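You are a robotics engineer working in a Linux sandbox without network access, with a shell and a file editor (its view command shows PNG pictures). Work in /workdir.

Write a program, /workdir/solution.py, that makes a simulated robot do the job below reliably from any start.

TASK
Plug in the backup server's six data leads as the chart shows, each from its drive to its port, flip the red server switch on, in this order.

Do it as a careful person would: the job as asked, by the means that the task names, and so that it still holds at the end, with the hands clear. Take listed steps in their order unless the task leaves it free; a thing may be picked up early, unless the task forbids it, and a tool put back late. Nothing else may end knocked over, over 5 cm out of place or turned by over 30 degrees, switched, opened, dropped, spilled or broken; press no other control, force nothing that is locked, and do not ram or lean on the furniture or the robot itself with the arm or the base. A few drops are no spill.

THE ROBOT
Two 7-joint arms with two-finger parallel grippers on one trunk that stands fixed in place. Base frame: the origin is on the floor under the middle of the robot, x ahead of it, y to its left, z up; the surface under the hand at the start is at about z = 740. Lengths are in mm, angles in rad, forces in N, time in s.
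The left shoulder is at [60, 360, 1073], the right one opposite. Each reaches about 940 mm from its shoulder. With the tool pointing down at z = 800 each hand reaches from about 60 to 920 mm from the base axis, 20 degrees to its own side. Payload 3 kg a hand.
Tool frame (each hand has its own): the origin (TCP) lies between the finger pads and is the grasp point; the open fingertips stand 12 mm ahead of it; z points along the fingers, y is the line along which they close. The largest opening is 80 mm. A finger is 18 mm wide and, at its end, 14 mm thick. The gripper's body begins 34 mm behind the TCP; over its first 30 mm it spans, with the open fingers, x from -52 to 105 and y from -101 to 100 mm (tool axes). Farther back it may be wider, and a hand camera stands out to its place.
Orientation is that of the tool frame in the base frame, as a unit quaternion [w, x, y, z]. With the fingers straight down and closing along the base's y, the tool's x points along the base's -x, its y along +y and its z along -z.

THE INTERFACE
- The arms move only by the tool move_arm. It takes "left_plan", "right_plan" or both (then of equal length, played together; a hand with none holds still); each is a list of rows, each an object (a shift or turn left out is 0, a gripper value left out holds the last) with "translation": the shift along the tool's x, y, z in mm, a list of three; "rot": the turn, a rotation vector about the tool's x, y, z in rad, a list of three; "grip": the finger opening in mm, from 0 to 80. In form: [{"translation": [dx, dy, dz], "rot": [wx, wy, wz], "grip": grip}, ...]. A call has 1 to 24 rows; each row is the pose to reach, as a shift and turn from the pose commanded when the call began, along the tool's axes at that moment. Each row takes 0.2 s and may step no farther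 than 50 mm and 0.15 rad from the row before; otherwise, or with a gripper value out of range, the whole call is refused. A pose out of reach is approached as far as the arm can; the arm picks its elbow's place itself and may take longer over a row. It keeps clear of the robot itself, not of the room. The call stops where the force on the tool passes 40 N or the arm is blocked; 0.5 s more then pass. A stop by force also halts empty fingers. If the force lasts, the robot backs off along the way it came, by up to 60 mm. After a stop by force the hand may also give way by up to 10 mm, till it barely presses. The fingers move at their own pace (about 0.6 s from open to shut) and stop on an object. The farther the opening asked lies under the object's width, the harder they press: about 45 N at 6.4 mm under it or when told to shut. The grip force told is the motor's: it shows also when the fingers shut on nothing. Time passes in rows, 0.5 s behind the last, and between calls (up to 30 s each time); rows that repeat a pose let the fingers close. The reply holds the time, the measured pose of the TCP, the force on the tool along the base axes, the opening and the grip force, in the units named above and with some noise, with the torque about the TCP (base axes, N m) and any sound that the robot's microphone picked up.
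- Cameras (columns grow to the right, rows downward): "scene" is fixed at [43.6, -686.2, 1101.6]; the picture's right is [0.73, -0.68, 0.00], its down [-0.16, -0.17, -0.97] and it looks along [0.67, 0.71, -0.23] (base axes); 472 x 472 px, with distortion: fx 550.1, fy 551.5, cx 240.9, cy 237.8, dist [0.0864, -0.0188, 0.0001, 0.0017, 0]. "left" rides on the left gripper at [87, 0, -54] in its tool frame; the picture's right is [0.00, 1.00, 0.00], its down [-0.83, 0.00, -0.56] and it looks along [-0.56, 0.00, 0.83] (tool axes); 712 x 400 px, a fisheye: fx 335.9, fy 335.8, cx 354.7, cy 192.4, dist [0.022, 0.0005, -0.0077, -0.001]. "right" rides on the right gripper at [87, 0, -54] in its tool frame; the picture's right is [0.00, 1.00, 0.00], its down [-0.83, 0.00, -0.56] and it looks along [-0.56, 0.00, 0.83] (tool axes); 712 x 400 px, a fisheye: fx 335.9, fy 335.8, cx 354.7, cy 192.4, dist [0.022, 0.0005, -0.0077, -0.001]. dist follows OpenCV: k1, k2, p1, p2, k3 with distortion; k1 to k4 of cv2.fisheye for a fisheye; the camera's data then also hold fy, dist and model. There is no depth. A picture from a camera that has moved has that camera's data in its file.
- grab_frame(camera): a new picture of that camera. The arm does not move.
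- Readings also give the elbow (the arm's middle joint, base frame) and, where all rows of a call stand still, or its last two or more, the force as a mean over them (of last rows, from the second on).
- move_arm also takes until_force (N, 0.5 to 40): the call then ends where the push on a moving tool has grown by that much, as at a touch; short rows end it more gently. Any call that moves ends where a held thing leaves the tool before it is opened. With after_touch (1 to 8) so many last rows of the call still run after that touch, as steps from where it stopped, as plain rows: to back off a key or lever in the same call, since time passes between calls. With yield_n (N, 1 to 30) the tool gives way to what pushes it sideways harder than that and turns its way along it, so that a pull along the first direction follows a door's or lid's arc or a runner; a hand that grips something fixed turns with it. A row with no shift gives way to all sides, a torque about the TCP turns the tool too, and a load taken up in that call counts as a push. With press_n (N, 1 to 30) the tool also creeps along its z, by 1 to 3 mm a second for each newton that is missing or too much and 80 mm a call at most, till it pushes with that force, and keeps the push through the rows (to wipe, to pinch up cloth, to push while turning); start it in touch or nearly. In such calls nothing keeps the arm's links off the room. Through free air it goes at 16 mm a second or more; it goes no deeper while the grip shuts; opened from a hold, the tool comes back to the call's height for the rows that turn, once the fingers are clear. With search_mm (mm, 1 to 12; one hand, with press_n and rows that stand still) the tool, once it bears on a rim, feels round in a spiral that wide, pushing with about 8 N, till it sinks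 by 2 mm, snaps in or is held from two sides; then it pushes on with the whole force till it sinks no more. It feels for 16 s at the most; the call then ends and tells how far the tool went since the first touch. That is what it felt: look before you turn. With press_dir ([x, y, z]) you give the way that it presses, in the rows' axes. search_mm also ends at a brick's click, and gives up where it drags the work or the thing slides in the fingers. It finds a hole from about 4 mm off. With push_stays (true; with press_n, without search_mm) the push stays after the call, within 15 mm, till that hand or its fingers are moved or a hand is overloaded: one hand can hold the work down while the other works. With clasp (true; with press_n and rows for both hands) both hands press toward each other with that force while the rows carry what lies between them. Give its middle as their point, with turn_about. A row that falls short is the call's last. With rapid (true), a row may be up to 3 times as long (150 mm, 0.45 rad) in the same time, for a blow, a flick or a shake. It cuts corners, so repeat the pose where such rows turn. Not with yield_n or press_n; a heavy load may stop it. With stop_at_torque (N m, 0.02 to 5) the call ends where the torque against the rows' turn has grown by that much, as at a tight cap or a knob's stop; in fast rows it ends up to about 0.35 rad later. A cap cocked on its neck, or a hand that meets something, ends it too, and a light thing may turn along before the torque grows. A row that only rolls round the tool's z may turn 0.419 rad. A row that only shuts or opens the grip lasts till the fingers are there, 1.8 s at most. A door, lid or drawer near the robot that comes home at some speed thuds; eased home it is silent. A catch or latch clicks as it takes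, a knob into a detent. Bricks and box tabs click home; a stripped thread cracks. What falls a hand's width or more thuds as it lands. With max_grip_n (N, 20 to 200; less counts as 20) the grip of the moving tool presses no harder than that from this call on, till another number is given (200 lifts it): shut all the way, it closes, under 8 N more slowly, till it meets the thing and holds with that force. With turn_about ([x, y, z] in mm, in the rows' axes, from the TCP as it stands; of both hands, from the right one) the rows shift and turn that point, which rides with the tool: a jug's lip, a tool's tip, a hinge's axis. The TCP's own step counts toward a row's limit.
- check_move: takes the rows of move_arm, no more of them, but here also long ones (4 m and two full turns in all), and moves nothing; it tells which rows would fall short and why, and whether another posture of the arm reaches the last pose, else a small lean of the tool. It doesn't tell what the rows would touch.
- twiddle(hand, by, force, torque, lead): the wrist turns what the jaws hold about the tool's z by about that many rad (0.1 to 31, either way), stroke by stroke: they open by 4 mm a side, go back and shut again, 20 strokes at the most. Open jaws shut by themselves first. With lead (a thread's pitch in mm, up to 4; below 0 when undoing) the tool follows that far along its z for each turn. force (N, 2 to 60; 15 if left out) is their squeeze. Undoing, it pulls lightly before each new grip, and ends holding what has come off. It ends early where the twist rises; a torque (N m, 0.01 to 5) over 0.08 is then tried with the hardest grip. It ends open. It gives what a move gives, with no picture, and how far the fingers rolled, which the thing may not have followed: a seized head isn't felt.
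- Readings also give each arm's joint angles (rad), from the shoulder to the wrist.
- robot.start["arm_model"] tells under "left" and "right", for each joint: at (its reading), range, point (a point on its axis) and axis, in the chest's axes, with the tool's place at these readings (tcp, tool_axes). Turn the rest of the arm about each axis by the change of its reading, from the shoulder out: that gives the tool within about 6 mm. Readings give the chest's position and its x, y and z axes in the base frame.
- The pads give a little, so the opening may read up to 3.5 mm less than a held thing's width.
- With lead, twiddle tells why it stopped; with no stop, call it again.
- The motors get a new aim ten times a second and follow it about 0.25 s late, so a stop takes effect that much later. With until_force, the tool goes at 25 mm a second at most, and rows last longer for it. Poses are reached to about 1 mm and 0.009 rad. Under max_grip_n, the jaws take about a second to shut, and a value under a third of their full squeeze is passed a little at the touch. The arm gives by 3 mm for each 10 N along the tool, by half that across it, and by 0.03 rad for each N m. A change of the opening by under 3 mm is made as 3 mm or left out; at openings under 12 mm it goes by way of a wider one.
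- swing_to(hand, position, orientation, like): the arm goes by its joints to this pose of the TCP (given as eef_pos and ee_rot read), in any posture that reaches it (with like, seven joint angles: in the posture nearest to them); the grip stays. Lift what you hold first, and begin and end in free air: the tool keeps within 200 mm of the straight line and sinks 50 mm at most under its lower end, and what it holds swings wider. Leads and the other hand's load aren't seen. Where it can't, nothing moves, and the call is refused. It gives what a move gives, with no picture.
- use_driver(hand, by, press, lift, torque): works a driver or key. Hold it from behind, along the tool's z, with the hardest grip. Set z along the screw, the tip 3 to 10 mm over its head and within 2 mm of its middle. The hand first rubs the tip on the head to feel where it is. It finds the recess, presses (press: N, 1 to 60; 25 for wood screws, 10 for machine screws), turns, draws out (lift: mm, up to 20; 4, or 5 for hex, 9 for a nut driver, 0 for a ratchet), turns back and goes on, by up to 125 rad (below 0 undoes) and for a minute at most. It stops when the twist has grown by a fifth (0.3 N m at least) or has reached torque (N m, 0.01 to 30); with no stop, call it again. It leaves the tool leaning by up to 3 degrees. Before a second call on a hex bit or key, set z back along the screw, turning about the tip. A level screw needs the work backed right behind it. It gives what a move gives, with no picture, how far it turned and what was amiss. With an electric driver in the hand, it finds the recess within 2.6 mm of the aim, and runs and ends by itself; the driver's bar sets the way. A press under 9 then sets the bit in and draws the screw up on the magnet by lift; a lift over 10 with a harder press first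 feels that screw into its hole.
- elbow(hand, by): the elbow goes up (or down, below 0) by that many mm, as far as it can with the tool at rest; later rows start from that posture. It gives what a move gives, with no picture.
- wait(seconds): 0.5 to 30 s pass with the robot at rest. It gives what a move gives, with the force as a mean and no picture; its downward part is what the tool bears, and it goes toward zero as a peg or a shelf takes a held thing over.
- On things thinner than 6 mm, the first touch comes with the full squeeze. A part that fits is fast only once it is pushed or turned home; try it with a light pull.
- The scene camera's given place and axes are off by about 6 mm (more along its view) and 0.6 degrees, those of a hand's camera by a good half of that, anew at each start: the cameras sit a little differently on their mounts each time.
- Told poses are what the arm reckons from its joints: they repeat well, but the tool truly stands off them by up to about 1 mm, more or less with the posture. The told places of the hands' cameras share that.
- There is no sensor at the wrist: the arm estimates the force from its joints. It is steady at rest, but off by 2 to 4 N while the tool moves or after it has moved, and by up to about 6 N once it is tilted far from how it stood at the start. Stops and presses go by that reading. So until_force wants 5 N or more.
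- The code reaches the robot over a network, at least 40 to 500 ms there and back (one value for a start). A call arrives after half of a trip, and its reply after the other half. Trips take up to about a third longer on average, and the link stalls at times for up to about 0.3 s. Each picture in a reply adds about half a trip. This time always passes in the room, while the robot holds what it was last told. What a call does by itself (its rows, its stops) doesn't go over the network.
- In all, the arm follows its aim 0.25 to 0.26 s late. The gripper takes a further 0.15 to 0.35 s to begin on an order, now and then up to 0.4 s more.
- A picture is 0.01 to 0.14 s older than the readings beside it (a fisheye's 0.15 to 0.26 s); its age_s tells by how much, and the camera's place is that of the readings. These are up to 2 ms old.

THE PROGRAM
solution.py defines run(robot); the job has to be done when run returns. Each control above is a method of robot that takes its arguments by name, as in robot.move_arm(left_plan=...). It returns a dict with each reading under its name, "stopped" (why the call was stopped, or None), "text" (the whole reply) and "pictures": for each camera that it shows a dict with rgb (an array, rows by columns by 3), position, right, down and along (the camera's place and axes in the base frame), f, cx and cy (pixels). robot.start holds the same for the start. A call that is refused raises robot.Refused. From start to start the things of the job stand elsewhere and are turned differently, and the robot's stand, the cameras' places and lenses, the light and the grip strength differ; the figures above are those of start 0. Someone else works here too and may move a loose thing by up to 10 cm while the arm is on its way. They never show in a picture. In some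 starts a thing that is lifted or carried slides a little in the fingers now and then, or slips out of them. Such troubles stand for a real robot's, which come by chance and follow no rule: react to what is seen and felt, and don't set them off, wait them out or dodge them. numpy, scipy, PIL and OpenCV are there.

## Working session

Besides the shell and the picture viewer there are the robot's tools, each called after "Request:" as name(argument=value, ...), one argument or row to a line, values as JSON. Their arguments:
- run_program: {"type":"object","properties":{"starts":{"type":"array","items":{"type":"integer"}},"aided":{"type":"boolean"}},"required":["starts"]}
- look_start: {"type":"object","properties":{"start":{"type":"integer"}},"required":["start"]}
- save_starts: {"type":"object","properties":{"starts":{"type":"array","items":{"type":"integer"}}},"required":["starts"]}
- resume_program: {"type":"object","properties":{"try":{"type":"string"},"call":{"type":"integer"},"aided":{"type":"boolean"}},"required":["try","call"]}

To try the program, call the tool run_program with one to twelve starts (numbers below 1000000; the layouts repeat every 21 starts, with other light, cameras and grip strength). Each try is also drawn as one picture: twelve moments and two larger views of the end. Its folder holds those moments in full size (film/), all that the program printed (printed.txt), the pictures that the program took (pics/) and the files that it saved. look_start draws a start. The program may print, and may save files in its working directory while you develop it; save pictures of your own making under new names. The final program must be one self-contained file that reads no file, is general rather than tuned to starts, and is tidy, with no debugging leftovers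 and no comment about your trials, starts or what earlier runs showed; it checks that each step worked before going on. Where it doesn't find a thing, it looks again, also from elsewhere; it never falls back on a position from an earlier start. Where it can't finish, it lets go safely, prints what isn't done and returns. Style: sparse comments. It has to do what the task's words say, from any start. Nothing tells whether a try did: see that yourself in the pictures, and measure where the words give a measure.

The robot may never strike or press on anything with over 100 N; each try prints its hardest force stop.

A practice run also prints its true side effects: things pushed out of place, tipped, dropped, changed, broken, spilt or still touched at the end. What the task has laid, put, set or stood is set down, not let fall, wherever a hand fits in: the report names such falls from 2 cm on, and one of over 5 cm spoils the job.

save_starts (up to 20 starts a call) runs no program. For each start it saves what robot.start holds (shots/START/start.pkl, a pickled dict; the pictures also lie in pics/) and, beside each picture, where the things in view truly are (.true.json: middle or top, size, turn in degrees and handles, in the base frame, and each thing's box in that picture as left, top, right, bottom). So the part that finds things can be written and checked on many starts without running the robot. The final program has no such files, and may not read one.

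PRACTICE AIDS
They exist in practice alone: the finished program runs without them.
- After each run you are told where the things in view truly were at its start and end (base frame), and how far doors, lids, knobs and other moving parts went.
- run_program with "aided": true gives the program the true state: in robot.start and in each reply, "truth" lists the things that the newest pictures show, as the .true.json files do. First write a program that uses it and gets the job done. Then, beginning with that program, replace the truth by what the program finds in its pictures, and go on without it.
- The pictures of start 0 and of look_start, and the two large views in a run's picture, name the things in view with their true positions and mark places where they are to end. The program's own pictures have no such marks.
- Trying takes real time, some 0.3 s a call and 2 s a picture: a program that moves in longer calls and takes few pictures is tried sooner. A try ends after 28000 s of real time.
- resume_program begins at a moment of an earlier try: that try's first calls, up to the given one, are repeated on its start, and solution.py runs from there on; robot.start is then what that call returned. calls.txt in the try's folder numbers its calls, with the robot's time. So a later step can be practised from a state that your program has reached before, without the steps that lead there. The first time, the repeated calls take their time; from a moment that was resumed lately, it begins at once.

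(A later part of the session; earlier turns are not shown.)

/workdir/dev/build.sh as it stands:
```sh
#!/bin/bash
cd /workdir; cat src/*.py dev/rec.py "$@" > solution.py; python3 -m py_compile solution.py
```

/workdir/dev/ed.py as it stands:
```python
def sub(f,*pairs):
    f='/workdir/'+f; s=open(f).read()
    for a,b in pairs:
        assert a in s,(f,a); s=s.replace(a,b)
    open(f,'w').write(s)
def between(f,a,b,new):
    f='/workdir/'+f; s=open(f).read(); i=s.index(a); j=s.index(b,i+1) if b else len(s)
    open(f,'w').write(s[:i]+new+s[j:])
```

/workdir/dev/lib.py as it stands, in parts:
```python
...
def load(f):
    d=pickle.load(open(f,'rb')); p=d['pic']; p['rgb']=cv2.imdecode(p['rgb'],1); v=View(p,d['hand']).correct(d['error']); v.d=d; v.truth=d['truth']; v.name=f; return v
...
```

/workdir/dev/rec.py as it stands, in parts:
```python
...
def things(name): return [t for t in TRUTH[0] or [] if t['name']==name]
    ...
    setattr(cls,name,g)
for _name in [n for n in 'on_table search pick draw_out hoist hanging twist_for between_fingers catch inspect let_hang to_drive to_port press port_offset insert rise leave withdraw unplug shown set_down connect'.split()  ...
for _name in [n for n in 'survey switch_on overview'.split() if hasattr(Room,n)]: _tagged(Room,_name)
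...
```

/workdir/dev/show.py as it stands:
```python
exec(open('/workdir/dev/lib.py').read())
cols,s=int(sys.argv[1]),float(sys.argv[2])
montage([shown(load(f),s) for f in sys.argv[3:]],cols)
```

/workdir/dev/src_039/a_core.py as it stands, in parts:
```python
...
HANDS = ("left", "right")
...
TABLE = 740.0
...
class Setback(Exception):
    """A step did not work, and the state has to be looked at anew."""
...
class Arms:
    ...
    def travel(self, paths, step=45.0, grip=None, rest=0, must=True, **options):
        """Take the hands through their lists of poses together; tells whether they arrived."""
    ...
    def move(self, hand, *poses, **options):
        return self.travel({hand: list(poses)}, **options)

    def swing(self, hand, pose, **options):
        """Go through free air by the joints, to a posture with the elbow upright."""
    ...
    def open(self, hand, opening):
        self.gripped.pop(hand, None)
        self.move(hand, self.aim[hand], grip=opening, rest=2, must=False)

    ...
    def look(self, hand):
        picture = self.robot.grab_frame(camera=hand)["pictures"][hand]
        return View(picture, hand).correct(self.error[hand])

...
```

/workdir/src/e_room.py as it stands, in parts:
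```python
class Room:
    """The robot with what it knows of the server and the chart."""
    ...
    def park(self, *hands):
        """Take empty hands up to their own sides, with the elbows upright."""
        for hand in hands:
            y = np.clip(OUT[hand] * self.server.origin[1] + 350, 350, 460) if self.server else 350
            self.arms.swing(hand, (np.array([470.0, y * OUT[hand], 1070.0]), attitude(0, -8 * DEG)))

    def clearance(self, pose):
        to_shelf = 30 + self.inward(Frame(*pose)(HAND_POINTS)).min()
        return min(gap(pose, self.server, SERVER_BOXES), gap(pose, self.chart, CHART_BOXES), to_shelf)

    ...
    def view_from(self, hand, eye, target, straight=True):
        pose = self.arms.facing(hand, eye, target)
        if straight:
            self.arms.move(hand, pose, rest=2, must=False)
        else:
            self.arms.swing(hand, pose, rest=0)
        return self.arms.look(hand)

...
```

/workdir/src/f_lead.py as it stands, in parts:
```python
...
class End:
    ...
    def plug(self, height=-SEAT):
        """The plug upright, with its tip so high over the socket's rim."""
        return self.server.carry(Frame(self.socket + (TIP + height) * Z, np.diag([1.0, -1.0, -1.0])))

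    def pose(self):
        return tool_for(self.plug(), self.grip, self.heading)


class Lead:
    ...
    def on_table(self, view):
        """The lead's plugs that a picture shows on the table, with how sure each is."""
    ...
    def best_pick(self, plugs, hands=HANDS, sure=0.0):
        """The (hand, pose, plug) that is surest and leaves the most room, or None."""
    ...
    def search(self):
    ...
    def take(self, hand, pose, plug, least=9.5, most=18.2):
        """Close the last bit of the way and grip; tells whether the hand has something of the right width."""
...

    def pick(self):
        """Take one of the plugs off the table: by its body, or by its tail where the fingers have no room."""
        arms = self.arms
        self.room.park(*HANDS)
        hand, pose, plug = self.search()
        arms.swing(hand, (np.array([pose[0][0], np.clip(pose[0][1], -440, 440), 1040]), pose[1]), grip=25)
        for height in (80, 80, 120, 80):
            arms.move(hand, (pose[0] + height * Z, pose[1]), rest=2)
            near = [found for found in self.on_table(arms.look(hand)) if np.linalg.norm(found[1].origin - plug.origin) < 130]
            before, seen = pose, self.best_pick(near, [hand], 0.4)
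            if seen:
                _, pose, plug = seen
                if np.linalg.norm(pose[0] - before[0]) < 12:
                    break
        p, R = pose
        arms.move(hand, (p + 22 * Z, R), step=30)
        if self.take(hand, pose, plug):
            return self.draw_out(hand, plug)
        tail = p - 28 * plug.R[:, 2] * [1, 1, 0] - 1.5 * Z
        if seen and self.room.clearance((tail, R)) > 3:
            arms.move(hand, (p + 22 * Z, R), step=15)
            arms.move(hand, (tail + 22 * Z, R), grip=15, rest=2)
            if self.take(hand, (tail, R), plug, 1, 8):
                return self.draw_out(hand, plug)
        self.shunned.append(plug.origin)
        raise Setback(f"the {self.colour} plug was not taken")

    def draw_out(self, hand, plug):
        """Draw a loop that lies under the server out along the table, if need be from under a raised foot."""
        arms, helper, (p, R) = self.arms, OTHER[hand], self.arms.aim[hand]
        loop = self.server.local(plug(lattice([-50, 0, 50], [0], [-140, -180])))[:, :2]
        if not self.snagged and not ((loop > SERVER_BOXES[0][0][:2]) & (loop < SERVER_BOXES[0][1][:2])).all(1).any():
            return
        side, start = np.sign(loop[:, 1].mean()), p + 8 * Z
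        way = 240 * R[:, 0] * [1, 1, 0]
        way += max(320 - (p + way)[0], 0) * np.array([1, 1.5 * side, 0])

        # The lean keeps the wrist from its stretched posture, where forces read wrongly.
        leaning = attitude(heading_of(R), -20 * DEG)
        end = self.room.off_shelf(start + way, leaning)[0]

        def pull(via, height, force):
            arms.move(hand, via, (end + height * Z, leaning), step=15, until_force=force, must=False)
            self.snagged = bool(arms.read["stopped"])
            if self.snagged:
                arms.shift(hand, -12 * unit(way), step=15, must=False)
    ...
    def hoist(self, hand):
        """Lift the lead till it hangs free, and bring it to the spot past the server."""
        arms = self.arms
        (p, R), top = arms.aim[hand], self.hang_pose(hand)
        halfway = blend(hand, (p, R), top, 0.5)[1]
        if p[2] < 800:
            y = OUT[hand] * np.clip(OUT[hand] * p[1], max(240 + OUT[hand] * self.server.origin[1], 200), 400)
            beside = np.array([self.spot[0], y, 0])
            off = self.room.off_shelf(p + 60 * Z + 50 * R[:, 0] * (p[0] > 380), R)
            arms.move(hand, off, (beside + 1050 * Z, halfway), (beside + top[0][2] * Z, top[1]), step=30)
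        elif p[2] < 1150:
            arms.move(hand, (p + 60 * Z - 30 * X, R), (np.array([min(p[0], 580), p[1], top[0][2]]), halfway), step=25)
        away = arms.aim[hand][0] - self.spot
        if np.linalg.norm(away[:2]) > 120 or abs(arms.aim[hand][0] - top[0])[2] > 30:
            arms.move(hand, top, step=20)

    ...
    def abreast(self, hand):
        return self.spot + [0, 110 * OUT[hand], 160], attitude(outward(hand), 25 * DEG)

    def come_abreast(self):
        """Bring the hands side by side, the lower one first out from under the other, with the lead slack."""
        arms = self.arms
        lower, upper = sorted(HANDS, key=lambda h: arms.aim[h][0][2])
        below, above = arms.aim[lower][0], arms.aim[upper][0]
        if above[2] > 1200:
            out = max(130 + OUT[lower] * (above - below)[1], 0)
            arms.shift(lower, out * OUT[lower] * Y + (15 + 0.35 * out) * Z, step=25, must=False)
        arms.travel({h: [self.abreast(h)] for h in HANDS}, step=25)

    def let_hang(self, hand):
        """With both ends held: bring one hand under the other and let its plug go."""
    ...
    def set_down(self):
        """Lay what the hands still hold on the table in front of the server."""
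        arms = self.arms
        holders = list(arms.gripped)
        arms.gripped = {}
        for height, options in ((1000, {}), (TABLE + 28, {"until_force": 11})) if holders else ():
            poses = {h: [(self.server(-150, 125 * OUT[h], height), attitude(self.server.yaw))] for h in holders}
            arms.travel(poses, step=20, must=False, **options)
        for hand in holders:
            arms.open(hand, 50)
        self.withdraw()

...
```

```bash
cd /workdir && python3 dev/show.py 2 1.0 runs/040_start21/{133,145,149,152}*.pk; ls runs/040_start21/{015,016,017,018}*; sed -n 1,200p src/c_plug.py
```

```text
runs/040_start21/015l_gsearch.pk
runs/040_start21/016r_gsearch.pk
runs/040_start21/017l_gpick.pk
runs/040_start21/018r_ghanging.pk
# A plug's own axes: from the middle of its body along its width, its thickness, and toward its tip.
SIGNS = np.array([[a, b, c] for a in (-1, 1) for b in (-1, 1) for c in (-1, 1)])
BODY = np.vstack([SIGNS * half for half in ([8.4, 4.7, 10.7], [7.2, 5.95, 10.7], [7.2, 4.7, 11.9])])
BLADE = np.vstack([SIGNS * [6, 2.25, 3.5] + 15.5 * Z, SIGNS[1::2] * [5.1, 1.3, 20.9]])
TAIL = ((-14, 3.3), (-17, 2.8), (-22, 2.0), (-26, 2.0))
TIP, SEAT = 21.0, 8.0


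def silhouette(view, corners):
    """Points along a convex part's outline in a picture, with the outward normals there."""
    uv = view.project(corners).astype(np.float32)
    ring = cv2.convexHull(uv, returnPoints=False)[:, 0]
    points, normals = [], []
    for a, b in zip(ring, np.roll(ring, -1)):
        count = int(np.linalg.norm(corners[b] - corners[a]) / 2)
        points += [corners[a] + (k + 0.5) / count * (corners[b] - corners[a]) for k in range(count)]
        normals += [(uv[b] - uv[a])[::-1] * [1, -1]] * count
    return np.array(points), unit(normals)


def plug_outline(view, plug, blade=False):
    """The outline of a plug's body and tail, and of its blade if asked."""
    across = unit(np.cross(plug.R[:, 2], plug.origin - view.pos))
    sideways = unit(view.project(plug.origin + across) - view.project(plug.origin))
    tail = np.array([plug(along * Z) + sign * radius * across for along, radius in TAIL for sign in (1, -1)])
    root = np.array([plug(along * Z) + sign * 4.5 * across for along in (-12, -30) for sign in (1, -1)])
    parts = [(*silhouette(view, plug(BODY)), (root, plug(BLADE))), (tail, np.array([sideways, -sideways] * len(TAIL)), (plug(BODY),))]
    if blade:
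        parts.append((*silhouette(view, plug(BLADE)), (plug(BODY),)))
    shown = [~np.any([within(view.project(other), view.project(points) + 1.5 * normals) for other in others], 0)
             for points, normals, others in parts]
    return [np.vstack([part[k][keep] for part, keep in zip(parts, shown)]) for k in (0, 1)]


def within(corners, uv):
    """Which pixels lie in the corners' convex hull."""
    hull = cv2.convexHull(corners.astype(np.float32))[:, 0]
    normals = (np.roll(hull, -1, 0) - hull)[:, ::-1] * [1, -1]
    return (((uv[:, None] - hull) * normals).sum(-1) <= 0).all(1)


def plug_edges(view, image, plug, reach, keep=None):
    """The outline's points, where their edges lie in the image, the normals and the edges' strengths."""
    points, normals = plug_outline(view, plug, image.ndim == 3)
    if keep:
        shown = keep(points)
        points, normals = points[shown], normals[shown]
    uv = view.project(points)
    steps = np.arange(-reach - 1.5, reach + 1.51, 0.5)
    cut = sample(image, uv[:, None] + steps[:, None] * normals[:, None])
    drop = (cut[:, :-6] + cut[:, 1:-5] + cut[:, 2:-4] - cut[:, 4:-2] - cut[:, 5:-1] - cut[:, 6:]) / 3
    if drop.ndim == 3:
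        drop = np.linalg.norm(drop, axis=2)
    steps = steps[3:-3]
    best = (drop * (1 - 0.3 * (steps / reach) ** 2)).argmax(1)
    near = np.maximum(drop, 0) ** 2 * (abs(steps - steps[best][:, None]) <= 1) + 1e-12
    offset = (near * steps).sum(1) / near.sum(1)
    return points, uv + offset[:, None] * normals, normals, drop[range(len(best)), best] * view.inside(uv)


def fit_plug(sights, start, spread, reaches=(7, 5, 4, 3, 2, 2), keep=None):
    """Fit a plug to (view, image) pairs; also tells, for each, the share of the outline that is seen there."""
    basis, x = np.kron(np.eye(2), start.R), np.zeros(6)
    for reach in reaches:
        plug = start.nudged(*(basis @ x).reshape(2, 3))
        slopes, misfits, shares = [], [], []
        for view, image in sights:
            points, uv, normals, strength = plug_edges(view, image, plug, reach, keep)
            misfit, J, _ = edge_terms(view, plug, points, uv, normals)
            slopes.append(J[strength > 0.25] @ basis)
            misfits.append(misfit[strength > 0.25])
            shares.append(np.mean(np.clip(2 * strength, 0, 1) / (1 + (misfit / 1.2) ** 4)))
        x = x + solve(np.vstack(slopes), np.concatenate(misfits), x, np.array(spread), reach / 3)
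    return start.nudged(*(basis @ x).reshape(2, 3)), np.array(shares)


def contrast(view):
    """The picture scaled so that any plain edge counts as one."""
    return cv2.GaussianBlur(np.sqrt(view.rgb.astype(np.float32)), (0, 0), 0.7) / 2


def table_map(view, colour):
    """How much each pixel looks like a lead of this colour lying on the table."""
    if colour != "white":
        return hue_map(view.rgb, colour)
    rgb = cv2.GaussianBlur(view.rgb, (0, 0), 0.7)
    rise = np.log((rgb.min(2) + 8.0) / (cv2.medianBlur(rgb.min(2), 81) + 8.0)).astype(np.float32)
    top = np.maximum(cv2.dilate(rise, np.ones((5, 5))), 0.2)
    return np.clip(2 * rise / top - 0.4, 0, 1) * (rgb.min(2) > 0.7 * rgb.max(2))


def edge_map(view, colour):
    """Planes in which a plug's outline shows against any background."""
    return contrast(view) if colour == "white" else np.dstack([contrast(view), 0.7 * hue_map(view.rgb, colour)])


def slide_plug(view, image, plug, shifts, keep=None):
    """The plug moved by that of the shifts which lays its outline best on the edges."""
    points, normals = plug_outline(view, plug, True)
    shown = keep(points) if keep else slice(None)
    uv, normals = view.project(points[shown] + shifts[:, None]), normals[shown]
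    drop = sample(image, uv - normals) - sample(image, uv + normals)
    score = np.sqrt(np.minimum(np.linalg.norm(drop, axis=-1), 1.5)) + 2 * drop[..., 3:].sum(-1)
    return plug.nudged(shifts[(score.mean(1) - 0.01 * abs(shifts @ plug.R[:, 2])).argmax()], 0 * Z)


def lattice(*axes):
    return np.stack(np.meshgrid(*axes), -1).reshape(-1, len(axes))


def change_map(view, empty):
    """How much each pixel differs from a picture of the same place without the plug."""
    pixels = np.stack(np.meshgrid(*map(np.arange, view.rgb.shape[1::-1])), -1)
    uv = empty.project(view.pos + 500 * view.rays(pixels)).astype(np.float32)
    now, then = (cv2.GaussianBlur(v.rgb.astype(np.float32), (0, 0), 0.8) + 5 for v in (view, empty))
    then = cv2.remap(then, uv[..., 0], uv[..., 1], cv2.INTER_LINEAR, borderMode=cv2.BORDER_REPLICATE)
    then *= np.median(now / then, (0, 1))
    box = np.ones((3, 3))
    sure = np.maximum(now - cv2.dilate(then, box), cv2.erode(then, box) - now).max(2)
    change = np.linalg.norm(now - then, axis=2)
    level = np.maximum(cv2.dilate(change, np.ones((4, 4))), 14)
    return np.clip(2 * change / level - 0.5, 0, 1) * np.clip(cv2.dilate(cv2.blur(sure, (3, 3)), box) / 4 - 1, 0, 1)


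def lying_plugs(view, colour, allowed):
    """The plugs of a colour on the table, best first, as (share of the outline seen, frame)."""
    image = table_map(view, colour)
    corner, size, pitch = np.array([1000.0, 760.0, TABLE + 10]), (760, 370), 2.0
    flat = view.flat(corner, -pitch * Y, -pitch * X, size, image)
    cols, rows = np.meshgrid(np.arange(-21, 22), np.arange(-21, 22))
    turns = np.arange(0, 360, 15) * DEG
    scores = []
    for yaw in turns:
        a, w, _ = np.moveaxis(np.stack([-pitch * rows, -pitch * cols, 0 * rows], -1) @ turn(Z * yaw), -1, 0)
        body = (abs(a) < 10.5) & (abs(w) < 7)
        ring = (abs(w) > 13) & (abs(w) < 19) & (abs(a) < 20) | (a > 27) & (a < 34) & (abs(w) < 14)
        tail = (a < -15) & (a > -34) & (abs(w) < 2.5)
        bank = (a < -20) & (a > -34) & (abs(w) > 7) & (abs(w) < 13)
        fat, thin = (cv2.filter2D(flat, -1, (on / on.sum() - off / off.sum()).astype(np.float32))
                     for on, off in ((body, ring), (tail, bank)))
        scores.append(np.maximum(fat, 0) * np.clip(thin + 0.3, 0, 1))
    cols, rows = np.meshgrid(*map(np.arange, size))
    places = corner - pitch * (rows[..., None] * X + cols[..., None] * Y)
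    score, found = np.max(scores, 0) * allowed(places), []
    for _ in range(5):
        at = np.unravel_index(score.argmax(), score.shape)
        if score[at] < 0.2:
            break
        axis = turn(Z * turns[np.argmax([s[at] for s in scores])]) @ X
        start = Frame(places[at] - 4 * Z, np.array([np.cross(Z, axis), Z, axis]).T)
        scale = view.f[0] / np.linalg.norm(start.origin - view.pos)
        reaches = [max(2, round(mm * scale)) for mm in (5, 4, 3, 2, 1)]
        plug, shares = fit_plug([(view, image)], start, [5, 0.7, 5, 0.03, 0.3, 0.03], reaches)
        found.append((np.sqrt(score[at] * shares[0]), plug))
        score[np.linalg.norm(places - places[at], axis=2) < 20] = 0
    return sorted(found, key=lambda f: -f[0])


def cord_map(view, image, near):
    scale = view.f[0] / np.linalg.norm(near - view.pos)
    return cv2.GaussianBlur(image, (0, 0), 1.5 * scale) - cv2.GaussianBlur(image, (0, 0), 6 * scale)


def cord_bend(masks, plug):
    """How the cord stands off the hanging plug's axis at the height of the gripper's body."""
    grid = lattice(*[np.arange(-15, 15.1, 1.5)] * 2, [0]) @ plug.R.T
    bends = grid + 66 * (Z - plug.R[:, 2] * plug.R[2, 2])
    s = np.linspace(0.3, 1.15, 10)[:, None, None]
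    cords = plug.origin - (20 + 58 * s) * plug.R[:, 2] + s ** 1.6 * bends
    score = np.mean([sample(cord_map(view, image, plug.origin), view.project(cords)) for view, image in masks], (0, 1))
    return bends[(score - 0.003 * np.linalg.norm(grid, axis=1)).argmax()]


def hanging_plug(masks, edges, near, span):
    """The plug that hangs about there, and the shares of its outline seen in each picture."""
    places = near + lattice(*[np.arange(-s, s + 1, 3.0) for s in span])
    cords, vote = [cord_map(*mask, near) for mask in masks], 0
    for view, image in masks:
        scale = view.f[0] / np.linalg.norm(near - view.pos)
        small, wide, large = (cv2.blur(image, (int(a * scale), int(b * scale))) for a, b in ((13, 22), (40, 22), (30, 60)))
        vote = vote + sample(small - 0.6 * wide - 0.6 * large, view.project(places))
    axes = unit(lattice(*[np.arange(-1.2, 1.21, 0.08)] * 2, [-1]))
    starts = []
    for _ in range(6):
        at = vote.argmax()
        tails = places[at] - axes[:, None] * np.array([20, 27, 34])[:, None]
        cord = sum(sample(c, view.project(tails)).mean(1) for (view, _), c in zip(masks, cords))
        starts.append((vote[at] + 1.5 * cord.max(), places[at], axes[cord.argmax()]))
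        vote[np.linalg.norm(places - places[at], axis=1) < 15] = -np.inf
    spread, fits = [10, 10, 10, 0.3, 0.3, 0.5], []
    for _, place, axis in sorted(starts, key=lambda s: -s[0])[:2]:
        width = unit(np.cross(Y, axis))
        R = np.array([width, np.cross(axis, width), axis]).T
        for twist in np.arange(0, 180, 22.5) * DEG:
            rough, _ = fit_plug(masks, Frame(place, R @ turn(Z * twist)), spread[:5] + [0.05], (7, 5, 4))
            fits.append(fit_plug(edges, rough, spread, (4, 3, 2, 2)))
    return fit_plug(edges, max(fits, key=lambda f: f[1].sum())[0], spread, (3, 2, 2, 2))
```

View /workdir/v/a.png

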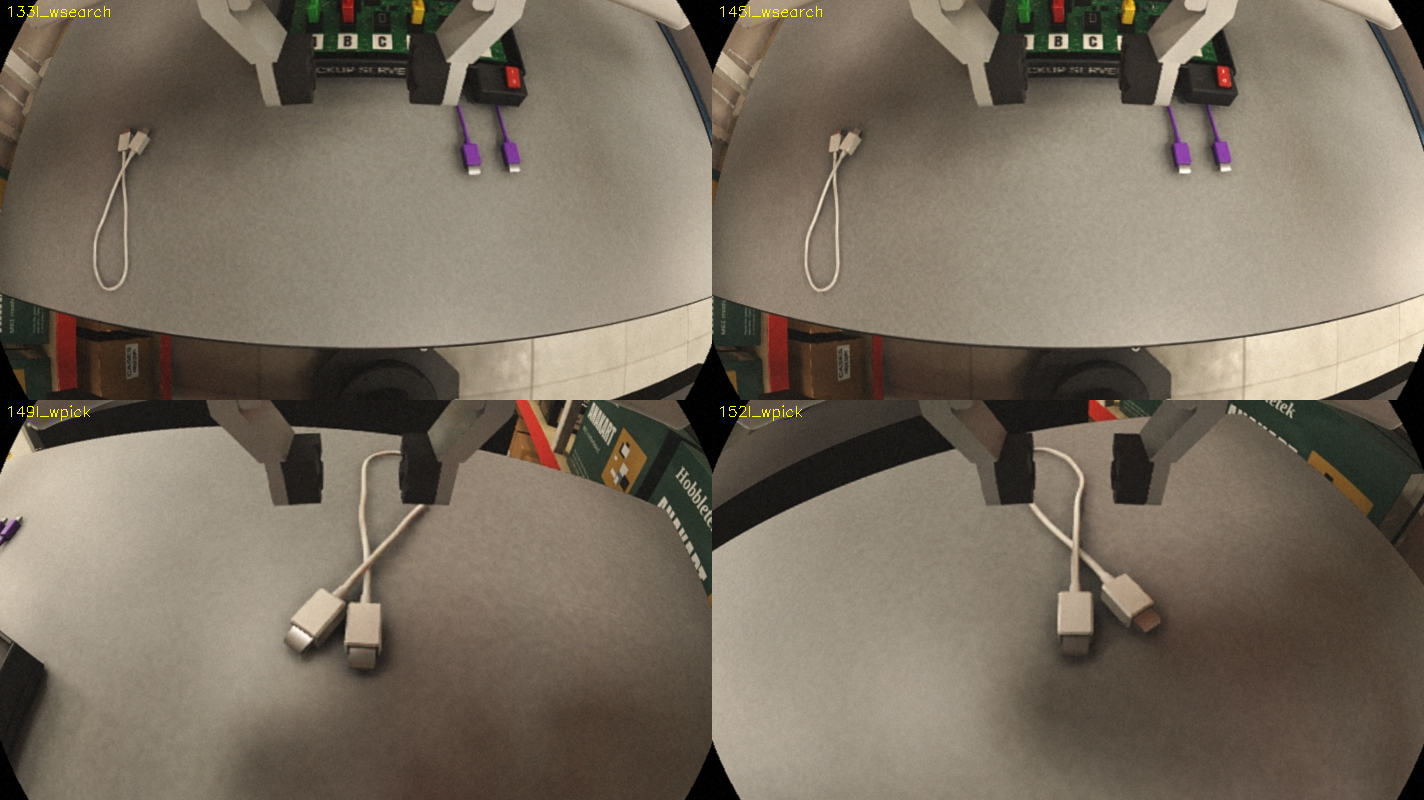

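```bash
cd /workdir && python3 - <<'E'
import pickle,glob
last=None
for x in sorted(glob.glob('runs/040_start21/[0-9]*.pk')):
    d=pickle.load(open(x,'rb'))
    w=[t['centre'] for t in d['truth'] or [] if t['name'].startswith('white')]
    if len(w)==3 and w!=last: print(x[-20:],d['time'],w); last=w
E
sed -n 15,40p runs/040_start21/log.txt | sed -E 's/el\[[^]]*\] q\[[^]]*\]//' | cut -c1-200;  sed -n 384,410p runs/040_start21/log.txt | sed -E 's/el\[[^]]*\] q\[[^]]*\]//' | cut -c1-200; python3 dev/show.py 2 1.0 runs/040_start21/{015,017,129}*.pk $(ls runs/040_start21/*rsearch.pk | head -1)
```

```text
art21/001l_survey.pk 0.0 [[703.0, 378.0, 744.0], [597.0, 381.0, 746.0], [597.0, 341.0, 746.0]]
t21/018r_ghanging.pk 81.1 [[440.0, 271.0, 759.0], [488.0, 364.0, 748.0], [545.0, 315.0, 749.0]]
t21/106r_rhanging.pk 719.9 [[397.0, 367.0, 744.0], [500.0, 372.0, 746.0], [499.0, 349.0, 747.0]]
rt21/150l_wsearch.pk 1087.8 [[400.0, 366.0, 744.0], [501.0, 372.0, 746.0], [503.0, 343.0, 747.0]]
rt21/153l_wsearch.pk 1140.1 [[401.0, 367.0, 744.0], [503.0, 375.0, 746.0], [503.0, 343.0, 747.0]]
rt21/162l_wsearch.pk 1233.5 [[405.0, 366.0, 744.0], [504.0, 374.0, 746.0], [507.0, 333.0, 746.0]]
t21/171r_whanging.pk 1320.3 [[409.0, 214.0, 1122.0], [400.0, 268.0, 1276.0], [395.0, 207.0, 931.0]]
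t21/172r_whanging.pk 1323.5 [[409.0, 211.0, 1123.0], [400.0, 268.0, 1276.0], [395.0, 200.0, 931.0]]
t21/173r_whanging.pk 1327.3 [[409.0, 211.0, 1123.0], [400.0, 268.0, 1276.0], [395.0, 199.0, 931.0]]
t21/174r_whanging.pk 1337.0 [[409.0, 12.0, 1123.0], [400.0, 68.0, 1276.0], [395.0, 1.0, 931.0]]
t21/175r_whanging.pk 1340.0 [[409.0, 12.0, 1123.0], [401.0, 68.0, 1276.0], [395.0, 1.0, 931.0]]
art21/177r_wcatch.pk 1347.0 [[409.0, 12.0, 1123.0], [401.0, 68.0, 1276.0], [396.0, 0.0, 931.0]]
t21/179r_winspect.pk 1352.3 [[408.0, 11.0, 1123.0], [401.0, 68.0, 1276.0], [395.0, -1.0, 931.0]]
t21/180l_whanging.pk 1371.9 [[420.0, -217.0, 1121.0], [410.0, -217.0, 933.0], [400.0, -270.0, 1242.0]]
t21/181l_whanging.pk 1375.2 [[420.0, -215.0, 1121.0], [409.0, -211.0, 933.0], [400.0, -270.0, 1242.0]]
t21/183l_whanging.pk 1388.6 [[420.0, -16.0, 1121.0], [409.0, -13.0, 932.0], [400.0, -70.0, 1242.0]]
t21/184l_whanging.pk 1391.8 [[420.0, -16.0, 1120.0], [409.0, -13.0, 932.0], [401.0, -70.0, 1242.0]]
t21/185l_whanging.pk 1394.9 [[420.0, -16.0, 1121.0], [409.0, -13.0, 932.0], [400.0, -70.0, 1242.0]]
t21/186l_whanging.pk 1409.6 [[391.0, -6.0, 1118.0], [403.0, -2.0, 930.0], [365.0, 47.0, 1240.0]]
t21/191l_winspect.pk 1426.0 [[390.0, -6.0, 1118.0], [402.0, -3.0, 930.0], [365.0, 47.0, 1240.0]]
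21/192l_wto_drive.pk 1437.5 [[753.0, 73.0, 1003.0], [709.0, 175.0, 1030.0], [775.0, -32.0, 1009.0]]
t21/194r_winspect.pk 1441.8 [[753.0, 80.0, 971.0], [709.0, 174.0, 1030.0], [775.0, -28.0, 900.0]]
t21/195l_wto_port.pk 1465.5 [[692.0, 45.0, 962.0], [562.0, 55.0, 1009.0], [776.0, -28.0, 870.0]]
t21/196l_winspect.pk 1473.8 [[734.0, 56.0, 885.0], [638.0, 53.0, 822.0], [776.0, -28.0, 870.0]]
rt21/197l_psearch.pk 1501.6 [[734.0, 56.0, 876.0], [639.0, 54.0, 792.0], [776.0, -28.0, 870.0]]
   # LEAD green
  45.4 gpick swin l p[ 470  384 1070] hd-0 ln8 w80.1 F[ 0 -1  0]  
  46.4 gpick swin r p[ 470 -350 1070] hd0 ln8 w80.1 F[-1  1  0]  
   # TABLE 15 [(0.9, [603.0, 532.0], 'd[-0.8 -0.7 -0.1] yaw-1 tilt90/90'), (0.87, [586.0, 498.0], 'd[-1.3 -0.2 -0.1] yaw-0 tilt90/90')]
   # TABLE 16 []
  51.2 gpick swin l p[ 603  440 1040] hd-36 ln0 w80.1 F[-1  0  1]  
  52.7 gpick move l p[ 603  440 1040] hd-36 ln0 w24.5 F[0 0 1]  
  54.9 gpick move l p[602 532 835] hd-36 ln0 w24.5 F[ 0 -1  1]  
   # TABLE 17 [(0.92, [602.0, 532.0], 'd[-1.2 -0.5 -0.3] yaw-0 tilt90/90'), (0.81, [586.0, 498.0], 'd[-1.4 -0.9 -0.5] yaw0 tilt91/90')]
  57.7 gpick move l p[602 533 778] hd-35 ln0 w24.5 F[0 0 1]  
  60.4 gpick move l p[602 532 755] hd-35 ln0 w24.5 F[0 0 2]  
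  62.2 gpick move l p[602 532 755] hd-35 ln0 w16.1 F[0 0 2]  
  65.3 ghoist move l p[444 442 986] hd-55 ln0 w16.1 F[1 1 0]  
  68.3 ghoist move l p[ 399  399 1285] hd-90 ln0 w16.1 F[0 0 0]  
  72.6 ghoist move l p[ 400   67 1285] hd-90 ln0 w16.1 F[-1  3  1]  
  76.7 gcatch swin r p[ 430 -200 1010] hd120 ln35 w80.1 F[-1 -2 -1]  
  78.0 gcatch move r p[ 430 -200 1010] hd120 ln35 w50.0 F[ 0 -2 -1]  
  80.1 ghanging swin r p[ 479  -54 1005] hd146 ln43 w50.0 F[-1 -1 -2]  
  81.1 ghanging move r p[ 478  -54 1005] hd146 ln43 w50.0 F[-1 -1 -2]  
  83.1 ghanging swin r p[ 452  -81 1006] hd123 ln43 w50.0 F[-1 -1  0]  
  84.2 ghanging move r p[ 452  -81 1006] hd123 ln43 w50.0 F[-2 -1  0]  
  86.2 ghanging swin r p[ 416  -94 1006] hd100 ln43 w50.0 F[ 0 -1 -1]  
  87.2 ghanging move r p[ 416  -94 1006] hd100 ln43 w50.0 F[-1 -2 -2]  
   # shares [0.87, 0.91, 0.94] d[-2.3 -0.7 -0.3] yaw-0 tilt2/3
   # HANG 20 [-5.  0.  2.] d[-2.3 -0.7 -0.3] yaw-0 tilt2/3 bend [3. 2. 0.]
   # TWIST 123
   # LEAD red
 673.1 rpick swin l p[ 470  384 1070] hd-0 ln8 w30.1 F[0 0 2]  
 674.1 rpick swin r p[ 470 -350 1070] hd-0 ln8 w25.2 F[-2  0 -1]  
   # TABLE 103 [(0.96, [442.0, 190.0], 'd[-0.6 -1.5  0.1] yaw1 tilt90/90'), (0.88, [449.0, 238.0], 'd[-0.6 -1.2  0.1] yaw1 tilt90/90')]
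   # TABLE 104 [(0.81, [441.0, 189.0], 'd[-1.3 -2.5  0.3] yaw1 tilt90/90'), (0.81, [448.0, 238.0], 'd[-1.1 -0.8  0. ] yaw-5 tilt90/90'), (0.59, [457.0, 235.0], 'd[ 7.2 -3.6  0.3] yaw0 tilt90/90')]
 678.8 rpick swin l p[ 442  190 1040] hd-7 ln0 w30.1 F[0 2 1]  
 680.0 rpick move l p[ 442  191 1040] hd-7 ln0 w25.2 F[0 1 1]  
 682.2 rpick move l p[442 191 835] hd-7 ln0 w25.2 F[0 1 1]  
   # TABLE 105 [(0.85, [442.0, 191.0], 'd[-0.9 -1.2  0.6] yaw-1 tilt89/90'), (0.83, [449.0, 238.0], 'd[-0.7 -1.   0.5] yaw-1 tilt90/90')]
 685.0 rpick move l p[442 191 777] hd-9 ln0 w25.2 F[0 1 2]  
 687.7 rpick move l p[442 191 755] hd-9 ln0 w25.2 F[0 0 3]  
 689.5 rpick move l p[442 191 755] hd-9 ln0 w16.1 F[0 0 3]  
 690.5 rdraw_out move l p[442 191 779] hd-9 ln0 w16.1 F[0 0 1]  
 701.1 rdraw_out move l p[320 403 788] hd-9 ln20 w16.1 F[0 0 2]  
 705.9 rhoist move l p[ 400  400 1285] hd-90 ln0 w16.1 F[0 0 1]  
 710.1 rhoist move l p[ 400   67 1285] hd-90 ln0 w16.1 F[-1  2  1]  
 714.1 rcatch swin r p[ 430 -200 1010] hd120 ln35 w25.2 F[-2 -1 -1]  
 715.5 rcatch move r p[ 430 -200 1010] hd120 ln35 w50.4 F[-2 -1  0]  
 718.1 rhanging swin r p[ 478  -54 1006] hd146 ln43 w50.4 F[-1 -2 -1]  
 719.9 rhanging move r p[ 479  -54 1005] hd146 ln43 w50.4 F[-1 -2 -1]  
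 722.0 rhanging swin r p[ 451  -80 1005] hd123 ln43 w50.4 F[-1 -1  0]  
 723.0 rhanging move r p[ 452  -80 1005] hd123 ln43 w50.4 F[-1 -2  0]  
 725.1 rhanging swin r p[ 416  -94 1006] hd100 ln43 w50.4 F[-3 -1  0]  
 726.1 rhanging move r p[ 416  -94 1006] hd100 ln43 w50.4 F[-2 -1 -1]  
   # shares [0.89, 0.89, 0.95] d[-1.9 -1.   0.5] yaw-1 tilt3/3
   # HANG 108 [ 9. -0.  4.] d[-1.9 -1.   0.5] yaw-1 tilt3/3 bend [-7.  2.  0.]
   # TWIST -81
```

View /workdir/v/a.png

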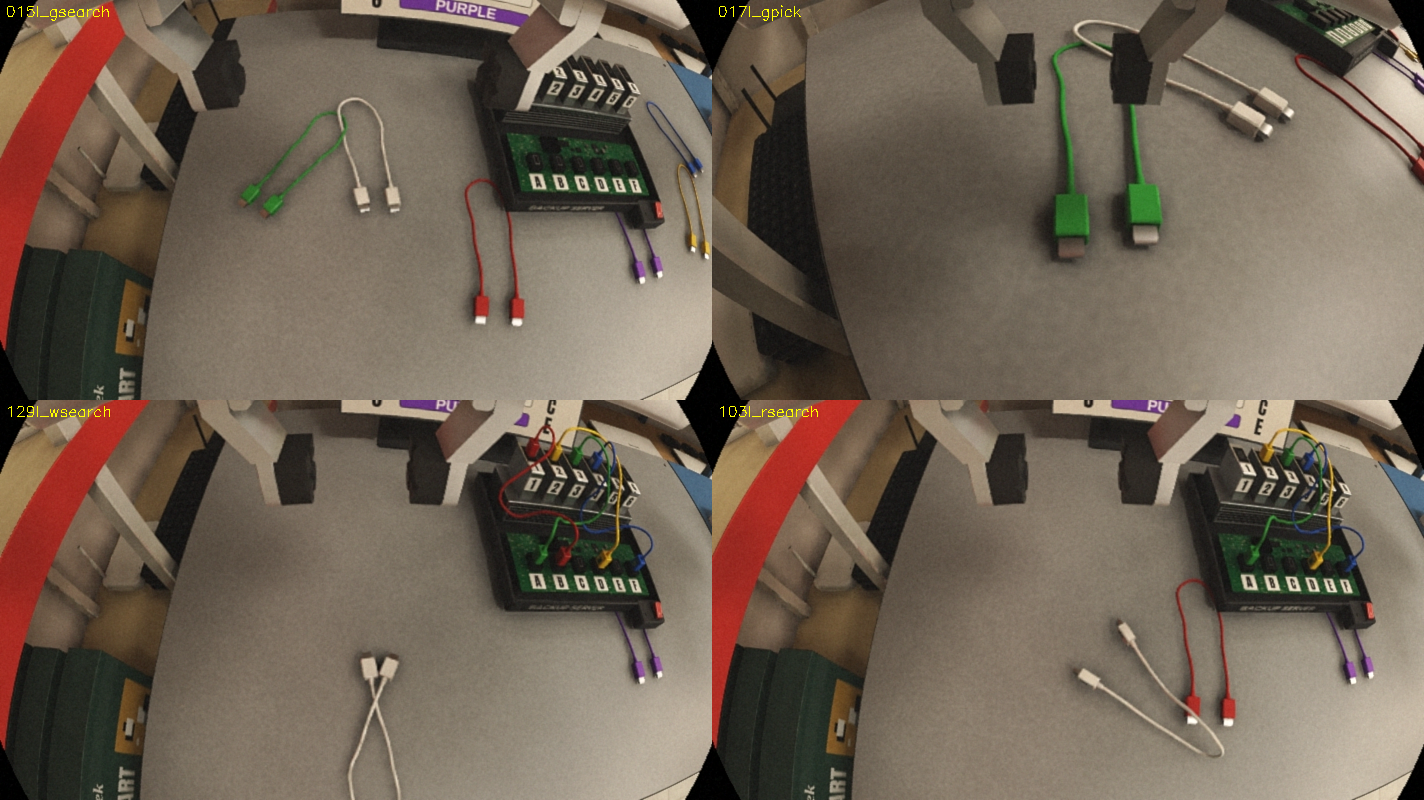

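```bash
cd /workdir && python3 - <<'E'
import glob,re
for f in sorted(glob.glob('runs/03[3-9]*/log.txt')+glob.glob('runs/040*/log.txt')):
    L=open(f).read().split('\n'); n=0; tabs=[]; 
    for i,l in enumerate(L):
        if re.search(r'pick swin . p\[[^]]* 10(39|40|41)\]',l): tabs=[]; n=1
        elif n and '# TABLE' in l: tabs.append(l[11:120])
        elif n and re.search(r'pick move . p\[[^]]* 7[78]\d\]',l):
            n=0
            if len(tabs)>=3: 
                print(f,i,len(tabs)); [print('    ',t) for t in tabs]
                for x in L[i:i+4]: print('      ',re.sub(r'el\[.*?\] q\[.*?\]','',x)[:110])
E
```

```text
runs/034_start4/log.txt 1229 3
     284 []
     285 []
     286 [(0.51, [395.0, -216.0], 'd[ 6.   0.4 -9.8] yaw15 tilt90/40')]
       2173.3 ypick move r p[ 396 -216  777] hd-26 ln0 w26.0 F[-1  0  0]  stops so far: 1, the hardest at 49 N
       2175.2 ypick move r p[ 396 -215  755] hd-26 ln0 w26.0 F[0 0 0]  stops so far: 1, the hardest at 49 N
       2177.1 ypick move r p[ 396 -216  756] hd-26 ln0 w17.2 F[-1  0  0]  stops so far: 1, the hardest at 49 N
       2183.9 ydraw_out move r p[ 319 -323  766] hd-25 ln20 w16.9 F[-2  1  0]  stops so far: 1, the hardest at 49 N
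runs/034_start9/log.txt 824 4
     201 [(0.63, [727.0, 101.0], 'd[ 194.6 -114.4    0.3] yaw52 tilt90/90')]
     202 [(0.62, [727.0, 101.0], 'd[ 194.8 -114.3    0.2] yaw51 tilt90/90')]
     203 [(0.63, [755.0, 157.0], 'd[222.9 -58.8  -0.1] yaw-89 tilt90/90'), (0.57, [560.0, 467.0], 'd[ 34.2 232.3  
     204 [(0.61, [727.0, 101.0], 'd[ 194.6 -114.2    0.2] yaw54 tilt90/90')]
       1193.2 wpick move r p[569 -22 778] hd159 ln0 w25.2 F[0 0 1]  stops so far: 2, the hardest at 40 N
       1194.9 wpick move r p[569 -22 756] hd159 ln0 w25.2 F[-2  1  4]  stops so far: 2, the hardest at 40 N
       1196.5 wpick move r p[570 -22 756] hd159 ln0 w0.0 F[-1  2  4]  stops so far: 2, the hardest at 40 N
       1198.2 wpick move r p[569 -23 756] hd159 ln0 w25.8 F[-2 -1  3]  stops so far: 2, the hardest at 40 N
runs/034_start9/log.txt 869 3
     213 [(0.69, [526.0, 234.0], 'd[-0.3  0.1 -0.3] yaw-1 tilt90/90'), (0.65, [559.0, -21.0], 'd[  27.3 -236.5   -
     214 [(0.71, [593.0, 639.0], 'd[ 66.5 404.5  -0.1] yaw52 tilt90/90'), (0.54, [586.0, 619.0], 'd[ 59.6 384.1  -
     215 [(0.8, [526.0, 234.0], 'd[-0.3  0.1 -0.2] yaw-1 tilt90/90'), (0.66, [593.0, 639.0], 'd[ 67.  404.7  -0.1]
       1268.6 wpick move l p[526 234 776] hd18 ln0 w25.2 F[ 1 -1  0]  stops so far: 2, the hardest at 40 N
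       1270.3 wpick move l p[526 234 764] hd18 ln0 w25.2 F[1 0 2]  stops so far: 2, the hardest at 40 N | stopped in 
       1271.5 wpick move l p[526 234 764] hd18 ln0 w25.2 F[-2 -1  5]  stops so far: 2, the hardest at 40 N
       1272.3 wpick move l p[526 235 776] hd18 ln0 w25.2 F[ 1 -1  0]  stops so far: 2, the hardest at 40 N
runs/034_start9/log.txt 1241 4
     303 [(0.59, [517.0, 78.0], 'd[-2.7 -1.2 -6.4] yaw0 tilt90/93')]
     304 [(0.67, [516.0, 52.0], 'd[-0.3  0.9 -0.3] yaw-0 tilt90/90'), (0.63, [515.0, 78.0], 'd[-4.5 -0.6 -6.7] yaw
     305 [(0.63, [517.0, 77.0], 'd[-2.5 -1.7 -6.7] yaw-0 tilt90/93')]
     306 [(0.68, [516.0, 52.0], 'd[-0.5  0.9 -0.2] yaw0 tilt90/90'), (0.63, [515.0, 78.0], 'd[-4.6 -0.6 -6.6] yaw3
       1833.4 ypick move l p[517  53 776] hd-115 ln0 w25.9 F[1 0 1]  stops so far: 2, the hardest at 40 N
       1835.1 ypick move l p[516  52 756] hd-115 ln0 w25.8 F[1 0 4]  stops so far: 2, the hardest at 40 N
       1836.8 ypick move l p[517  52 756] hd-115 ln0 w16.2 F[-1  1  5]  stops so far: 2, the hardest at 40 N
       1839.6 yhoist move l p[ 427  180 1003] hd-105 ln0 w16.1 F[0 0 0]  stops so far: 2, the hardest at 40 N
runs/037_start11/log.txt 249 4
     69 [(0.9, [403.0, -266.0], 'd[-0.3 -1.5  0.7] yaw-2 tilt89/90'), (0.76, [427.0, -307.0], 'd[-0.8 -1.5  0.6] y
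     70 [(0.96, [426.0, -307.0], 'd[-0.9 -1.   0.6] yaw1 tilt89/90'), (0.77, [403.0, -265.0], 'd[-0.1 -0.5  0.6] y
     71 [(0.86, [404.0, -266.0], 'd[ 0.1 -0.9  0.5] yaw-2 tilt90/90'), (0.73, [427.0, -307.0], 'd[ 0.  -1.1  0.3] 
     72 [(0.96, [427.0, -307.0], 'd[-0.7 -0.8  0.6] yaw1 tilt89/90'), (0.72, [404.0, -265.0], 'd[ 0.1 -0.4  0.5] y
        389.4 ypick move r p[ 426 -307  777] hd31 ln0 w25.2 F[ 0 -1  2]  
        391.1 ypick move r p[ 427 -307  755] hd31 ln0 w25.2 F[1 1 3]  
        392.6 ypick move r p[ 427 -307  755] hd31 ln0 w16.0 F[1 1 3]  
        397.0 yhoist move r p[ 398 -307 1285] hd90 ln0 w16.0 F[0 0 3]  
runs/037_start18/log.txt 1215 4
     298 []
     299 []
     300 []
     301 []
       2169.4 gpick move r p[ 739 -355  778] hd-63 ln4 w25.2 F[ 0 -1 -2]  stops so far: 9, the hardest at 45 N
       2171.3 gpick move r p[ 739 -355  756] hd-63 ln4 w25.2 F[ 0  3 -1]  stops so far: 9, the hardest at 45 N
       2173.2 gpick move r p[ 739 -355  756] hd-63 ln4 w0.0 F[ 0  3 -1]  stops so far: 9, the hardest at 45 N
       2175.2 gpick move r p[ 739 -355  756] hd-63 ln4 w26.0 F[ 0  3 -1]  stops so far: 9, the hardest at 45 N
runs/037_start18/log.txt 1264 4
     310 []
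     311 []
     312 []
     313 []
       2259.4 gpick move l p[650 129 778] hd-89 ln0 w24.8 F[-1  1  0]  stops so far: 9, the hardest at 45 N
       2261.3 gpick move l p[649 129 754] hd-89 ln0 w24.8 F[0 0 1]  stops so far: 9, the hardest at 45 N
       2263.2 gpick move l p[649 129 754] hd-89 ln0 w0.0 F[0 0 1]  stops so far: 9, the hardest at 45 N
       2264.9 gpick move l p[649 129 754] hd-89 ln0 w26.0 F[0 0 1]  stops so far: 9, the hardest at 45 N
runs/037_start7/log.txt 868 4
     204 [(0.69, [373.0, -300.0], 'no truth'), (0.51, [379.0, -302.0], 'no truth'), (0.5, [401.0, -306.0], 'no tru
     205 [(0.58, [386.0, -302.0], 'no truth'), (0.56, [396.0, -308.0], 'no truth')]
     206 [(0.71, [373.0, -302.0], 'no truth'), (0.58, [379.0, -303.0], 'no truth'), (0.53, [404.0, -309.0], 'no tr
     207 [(0.59, [386.0, -302.0], 'no truth')]
       1700.0 ppick move r p[ 385 -302  777] hd-39 ln0 w25.1 F[ 1 -1  1]  
       1701.8 ppick move r p[ 386 -302  768] hd-39 ln0 w25.1 F[2 0 1]  stopped in row 2 (right hand): the force on th
       1703.4 ppick move r p[ 386 -302  768] hd-39 ln0 w25.1 F[2 0 0]  
       1704.6 ppick move r p[ 386 -301  778] hd-39 ln0 w25.1 F[1 0 0]  
runs/039_start31/log.txt 506 3
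     138 [(0.95, [444.0, 55.0], 'd[-1.   0.5  0.7] yaw1 tilt89/90'), (0.8, [464.0, 99.0], 'd[0.1 0.5 0.5] yaw0 til
     139 [(0.92, [463.0, 99.0], 'd[-0.5  0.4  0.7] yaw-2 tilt89/90'), (0.8, [445.0, 54.0], 'd[-0.4 -0.5  0.6] yaw-
     140 [(0.97, [445.0, 55.0], 'd[-1.  -0.1  0.4] yaw1 tilt89/90'), (0.88, [464.0, 99.0], 'd[0.2 0.2 0.3] yaw1 ti
        735.2 rpick move l p[463 100 777] hd-19 ln0 w25.2 F[0 0 1]  
        736.8 rpick move l p[464  99 755] hd-19 ln0 w25.2 F[ 0 -1  0]  
        738.1 rpick move l p[464  99 755] hd-19 ln0 w16.2 F[ 0 -1  0]  
        738.9 rdraw_out move l p[464  99 763] hd-19 ln0 w16.2 F[-1  0  0]  
runs/039_start31/log.txt 662 3
     172 []
     173 [(0.69, [480.0, 223.0], 'd[-0.5 -0.2 -0.2] yaw0 tilt90/90')]
     174 [(0.75, [480.0, 222.0], 'd[-0.6 -0.4 -0.3] yaw-1 tilt90/90'), (0.68, [474.0, 205.0], 'd[-0.6 -0.8 -0.3] y
       1003.9 wpick move l p[480 222 778] hd-25 ln0 w25.2 F[ 0 -1  2]  
       1005.2 wpick move l p[480 222 765] hd-25 ln0 w25.2 F[0 0 2]  stops so far: 1, the hardest at 40 N | stopped in
       1006.3 wpick move l p[480 222 765] hd-25 ln0 w25.2 F[0 0 1]  stops so far: 1, the hardest at 40 N
       1007.1 wpick move l p[480 223 777] hd-25 ln0 w25.2 F[-1  1  0]  stops so far: 1, the hardest at 40 N
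runs/040_start21/log.txt 541 4
     137 [(0.54, [512.0, -48.0], 'd[  13.7 -396.9   -1.1] yaw29 tilt90/85')]
     138 []
     139 [(0.6, [522.0, -50.0], 'd[  23.4 -399.3   -0.9] yaw34 tilt90/85')]
     140 [(0.55, [512.0, -48.0], 'd[  13.1 -396.7   -1.1] yaw30 tilt90/85')]
        952.5 wpick move r p[440 -68 777] hd-59 ln0 w25.2 F[-1  1  0]  
        955.1 wpick move r p[441 -68 755] hd-59 ln0 w25.2 F[0 1 0]  
        956.9 wpick move r p[441 -68 755] hd-59 ln0 w0.0 F[0 1 0]  
        958.7 wpick move r p[441 -68 755] hd-59 ln0 w25.9 F[0 1 0]  
```

```bash
cd /workdir && python3 - <<'E'
exec(open('dev/ed.py').read())
between('src/f_lead.py','    def pick(self):','    def draw_out(','''    def home_in(self, hand, pose, plug):
        """Look at a plug from close above, following it if it has moved; gives the pose and the plug anew."""
        arms, seen = self.arms, None
        arms.swing(hand, (np.array([pose[0][0], np.clip(pose[0][1], -440, 440), 1040]), pose[1]), grip=25)
        for height in (80, 80, 120, 80):
            arms.move(hand, (pose[0] + height * Z, pose[1]), rest=2)
            near = [found for found in self.on_table(arms.look(hand)) if np.linalg.norm(found[1].origin - plug.origin) < 130]
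            before, choice = pose, self.best_pick(near, [hand], 0.4)
            if choice:
                seen = pose, plug = choice[1:]
                if np.linalg.norm(pose[0] - before[0]) < 12:
                    break
        if seen is None:
            self.shunned += [plug.origin] * 2
            raise Setback(f"the {self.colour} plug was not seen from close by")
        return seen

    def pick(self):
        """Take one of the plugs off the table: by its body, or by its tail where the fingers have no room."""
        arms = self.arms
        self.room.park(*HANDS)
        hand, *found = self.search()
        (p, R), plug = self.home_in(hand, *found)
        arms.move(hand, (p + 22 * Z, R), step=30, grip=25 + 14 * abs(R[:, 1] @ plug.R[:, 2]))
        if self.take(hand, (p, R), plug):
            return self.draw_out(hand, plug)

        # A finger that has landed on a neighbouring plug sweeps it aside as it opens.
        if arms.aim[hand][0][2] > p[2] + 4 and self.room.clearance((p, R)) > 12:
            arms.open(hand, 46)
        tail = p - 28 * plug.R[:, 2] * [1, 1, 0] - 1.5 * Z
        if self.room.clearance((tail, R)) > 3:
            arms.move(hand, (p + 22 * Z, R), step=15)
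            arms.move(hand, (tail + 22 * Z, R), grip=15, rest=3)
            if self.take(hand, (tail, R), plug, 1, 8):
                return self.draw_out(hand, plug)
        self.shunned.append(plug.origin)
        raise Setback(f"the {self.colour} plug was not taken")

''')
sub('src/f_lead.py',
 ("beside = np.array([self.spot[0], y, 0])","beside = np.array([np.clip(p[0] - 50, self.spot[0], 520), y, 0])"),
 ("    def come_abreast(self):","    def come_abreast(self, must=True):"),
 ("arms.travel({h: [self.abreast(h)] for h in HANDS}, step=25)\n\n    def let_hang","arms.travel({h: [self.abreast(h)] for h in HANDS}, step=25, must=must)\n\n    def let_hang"),
 ("        arms.gripped = {}\n        for height","        arms.gripped = {}\n        if len(holders) == 2:\n            self.come_abreast(must=False)\n        for height"),
 ("1.5 * side, 0])\n\n        # The lean","1.5 * side, 0])\n\n        # The lean"))
sub('dev/rec.py',("'on_table search pick draw_out","'on_table search home_in pick draw_out"))
E
cat > dev/full.py <<'E'
_sw=Room.switch_on
def _switch(self):
    r=_sw(self)
    if self.arms.robot.start.get('truth'):
        self.view_from('right',*self.server((-120,-150,900),(-260,-260,740)),straight=False)
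        print('switch truth',[t.get('now') for t in things('red server switch')],len(TRUTH[0])); self.park('right')
    return r
Room.switch_on=_switch
_run=run
def run(robot):
    try: _run(robot)
    except Exception: print(_tb.format_exc()[-900:])
E
dev/build.sh dev/full.py; grep -n "def draw_out" -A12 src/f_lead.py | tail -6; sed -n 1,40p src/b_server.py | grep -n -i -E "rocker|lamp|SERVER_BOXES" 
```

```text
168-        way = 240 * R[:, 0] * [1, 1, 0]
169-        way += max(320 - (p + way)[0], 0) * np.array([1, 1.5 * side, 0])
170-
171-        # The lean keeps the wrist from its stretched posture, where forces read wrongly.
172-        leaning = attitude(heading_of(R), -20 * DEG)
173-        end = self.room.off_shelf(start + way, leaning)[0]
5:ROCKER = np.array([-73.5, -124.8, 783.4])
6:LAMP = np.array([-83.1, -97.4, 774.0])
12:SERVER_BOXES = [((-60, -150, 740), (178, 150, 770)), ((-98, -146, 740), (-52, -84, 786)),
```

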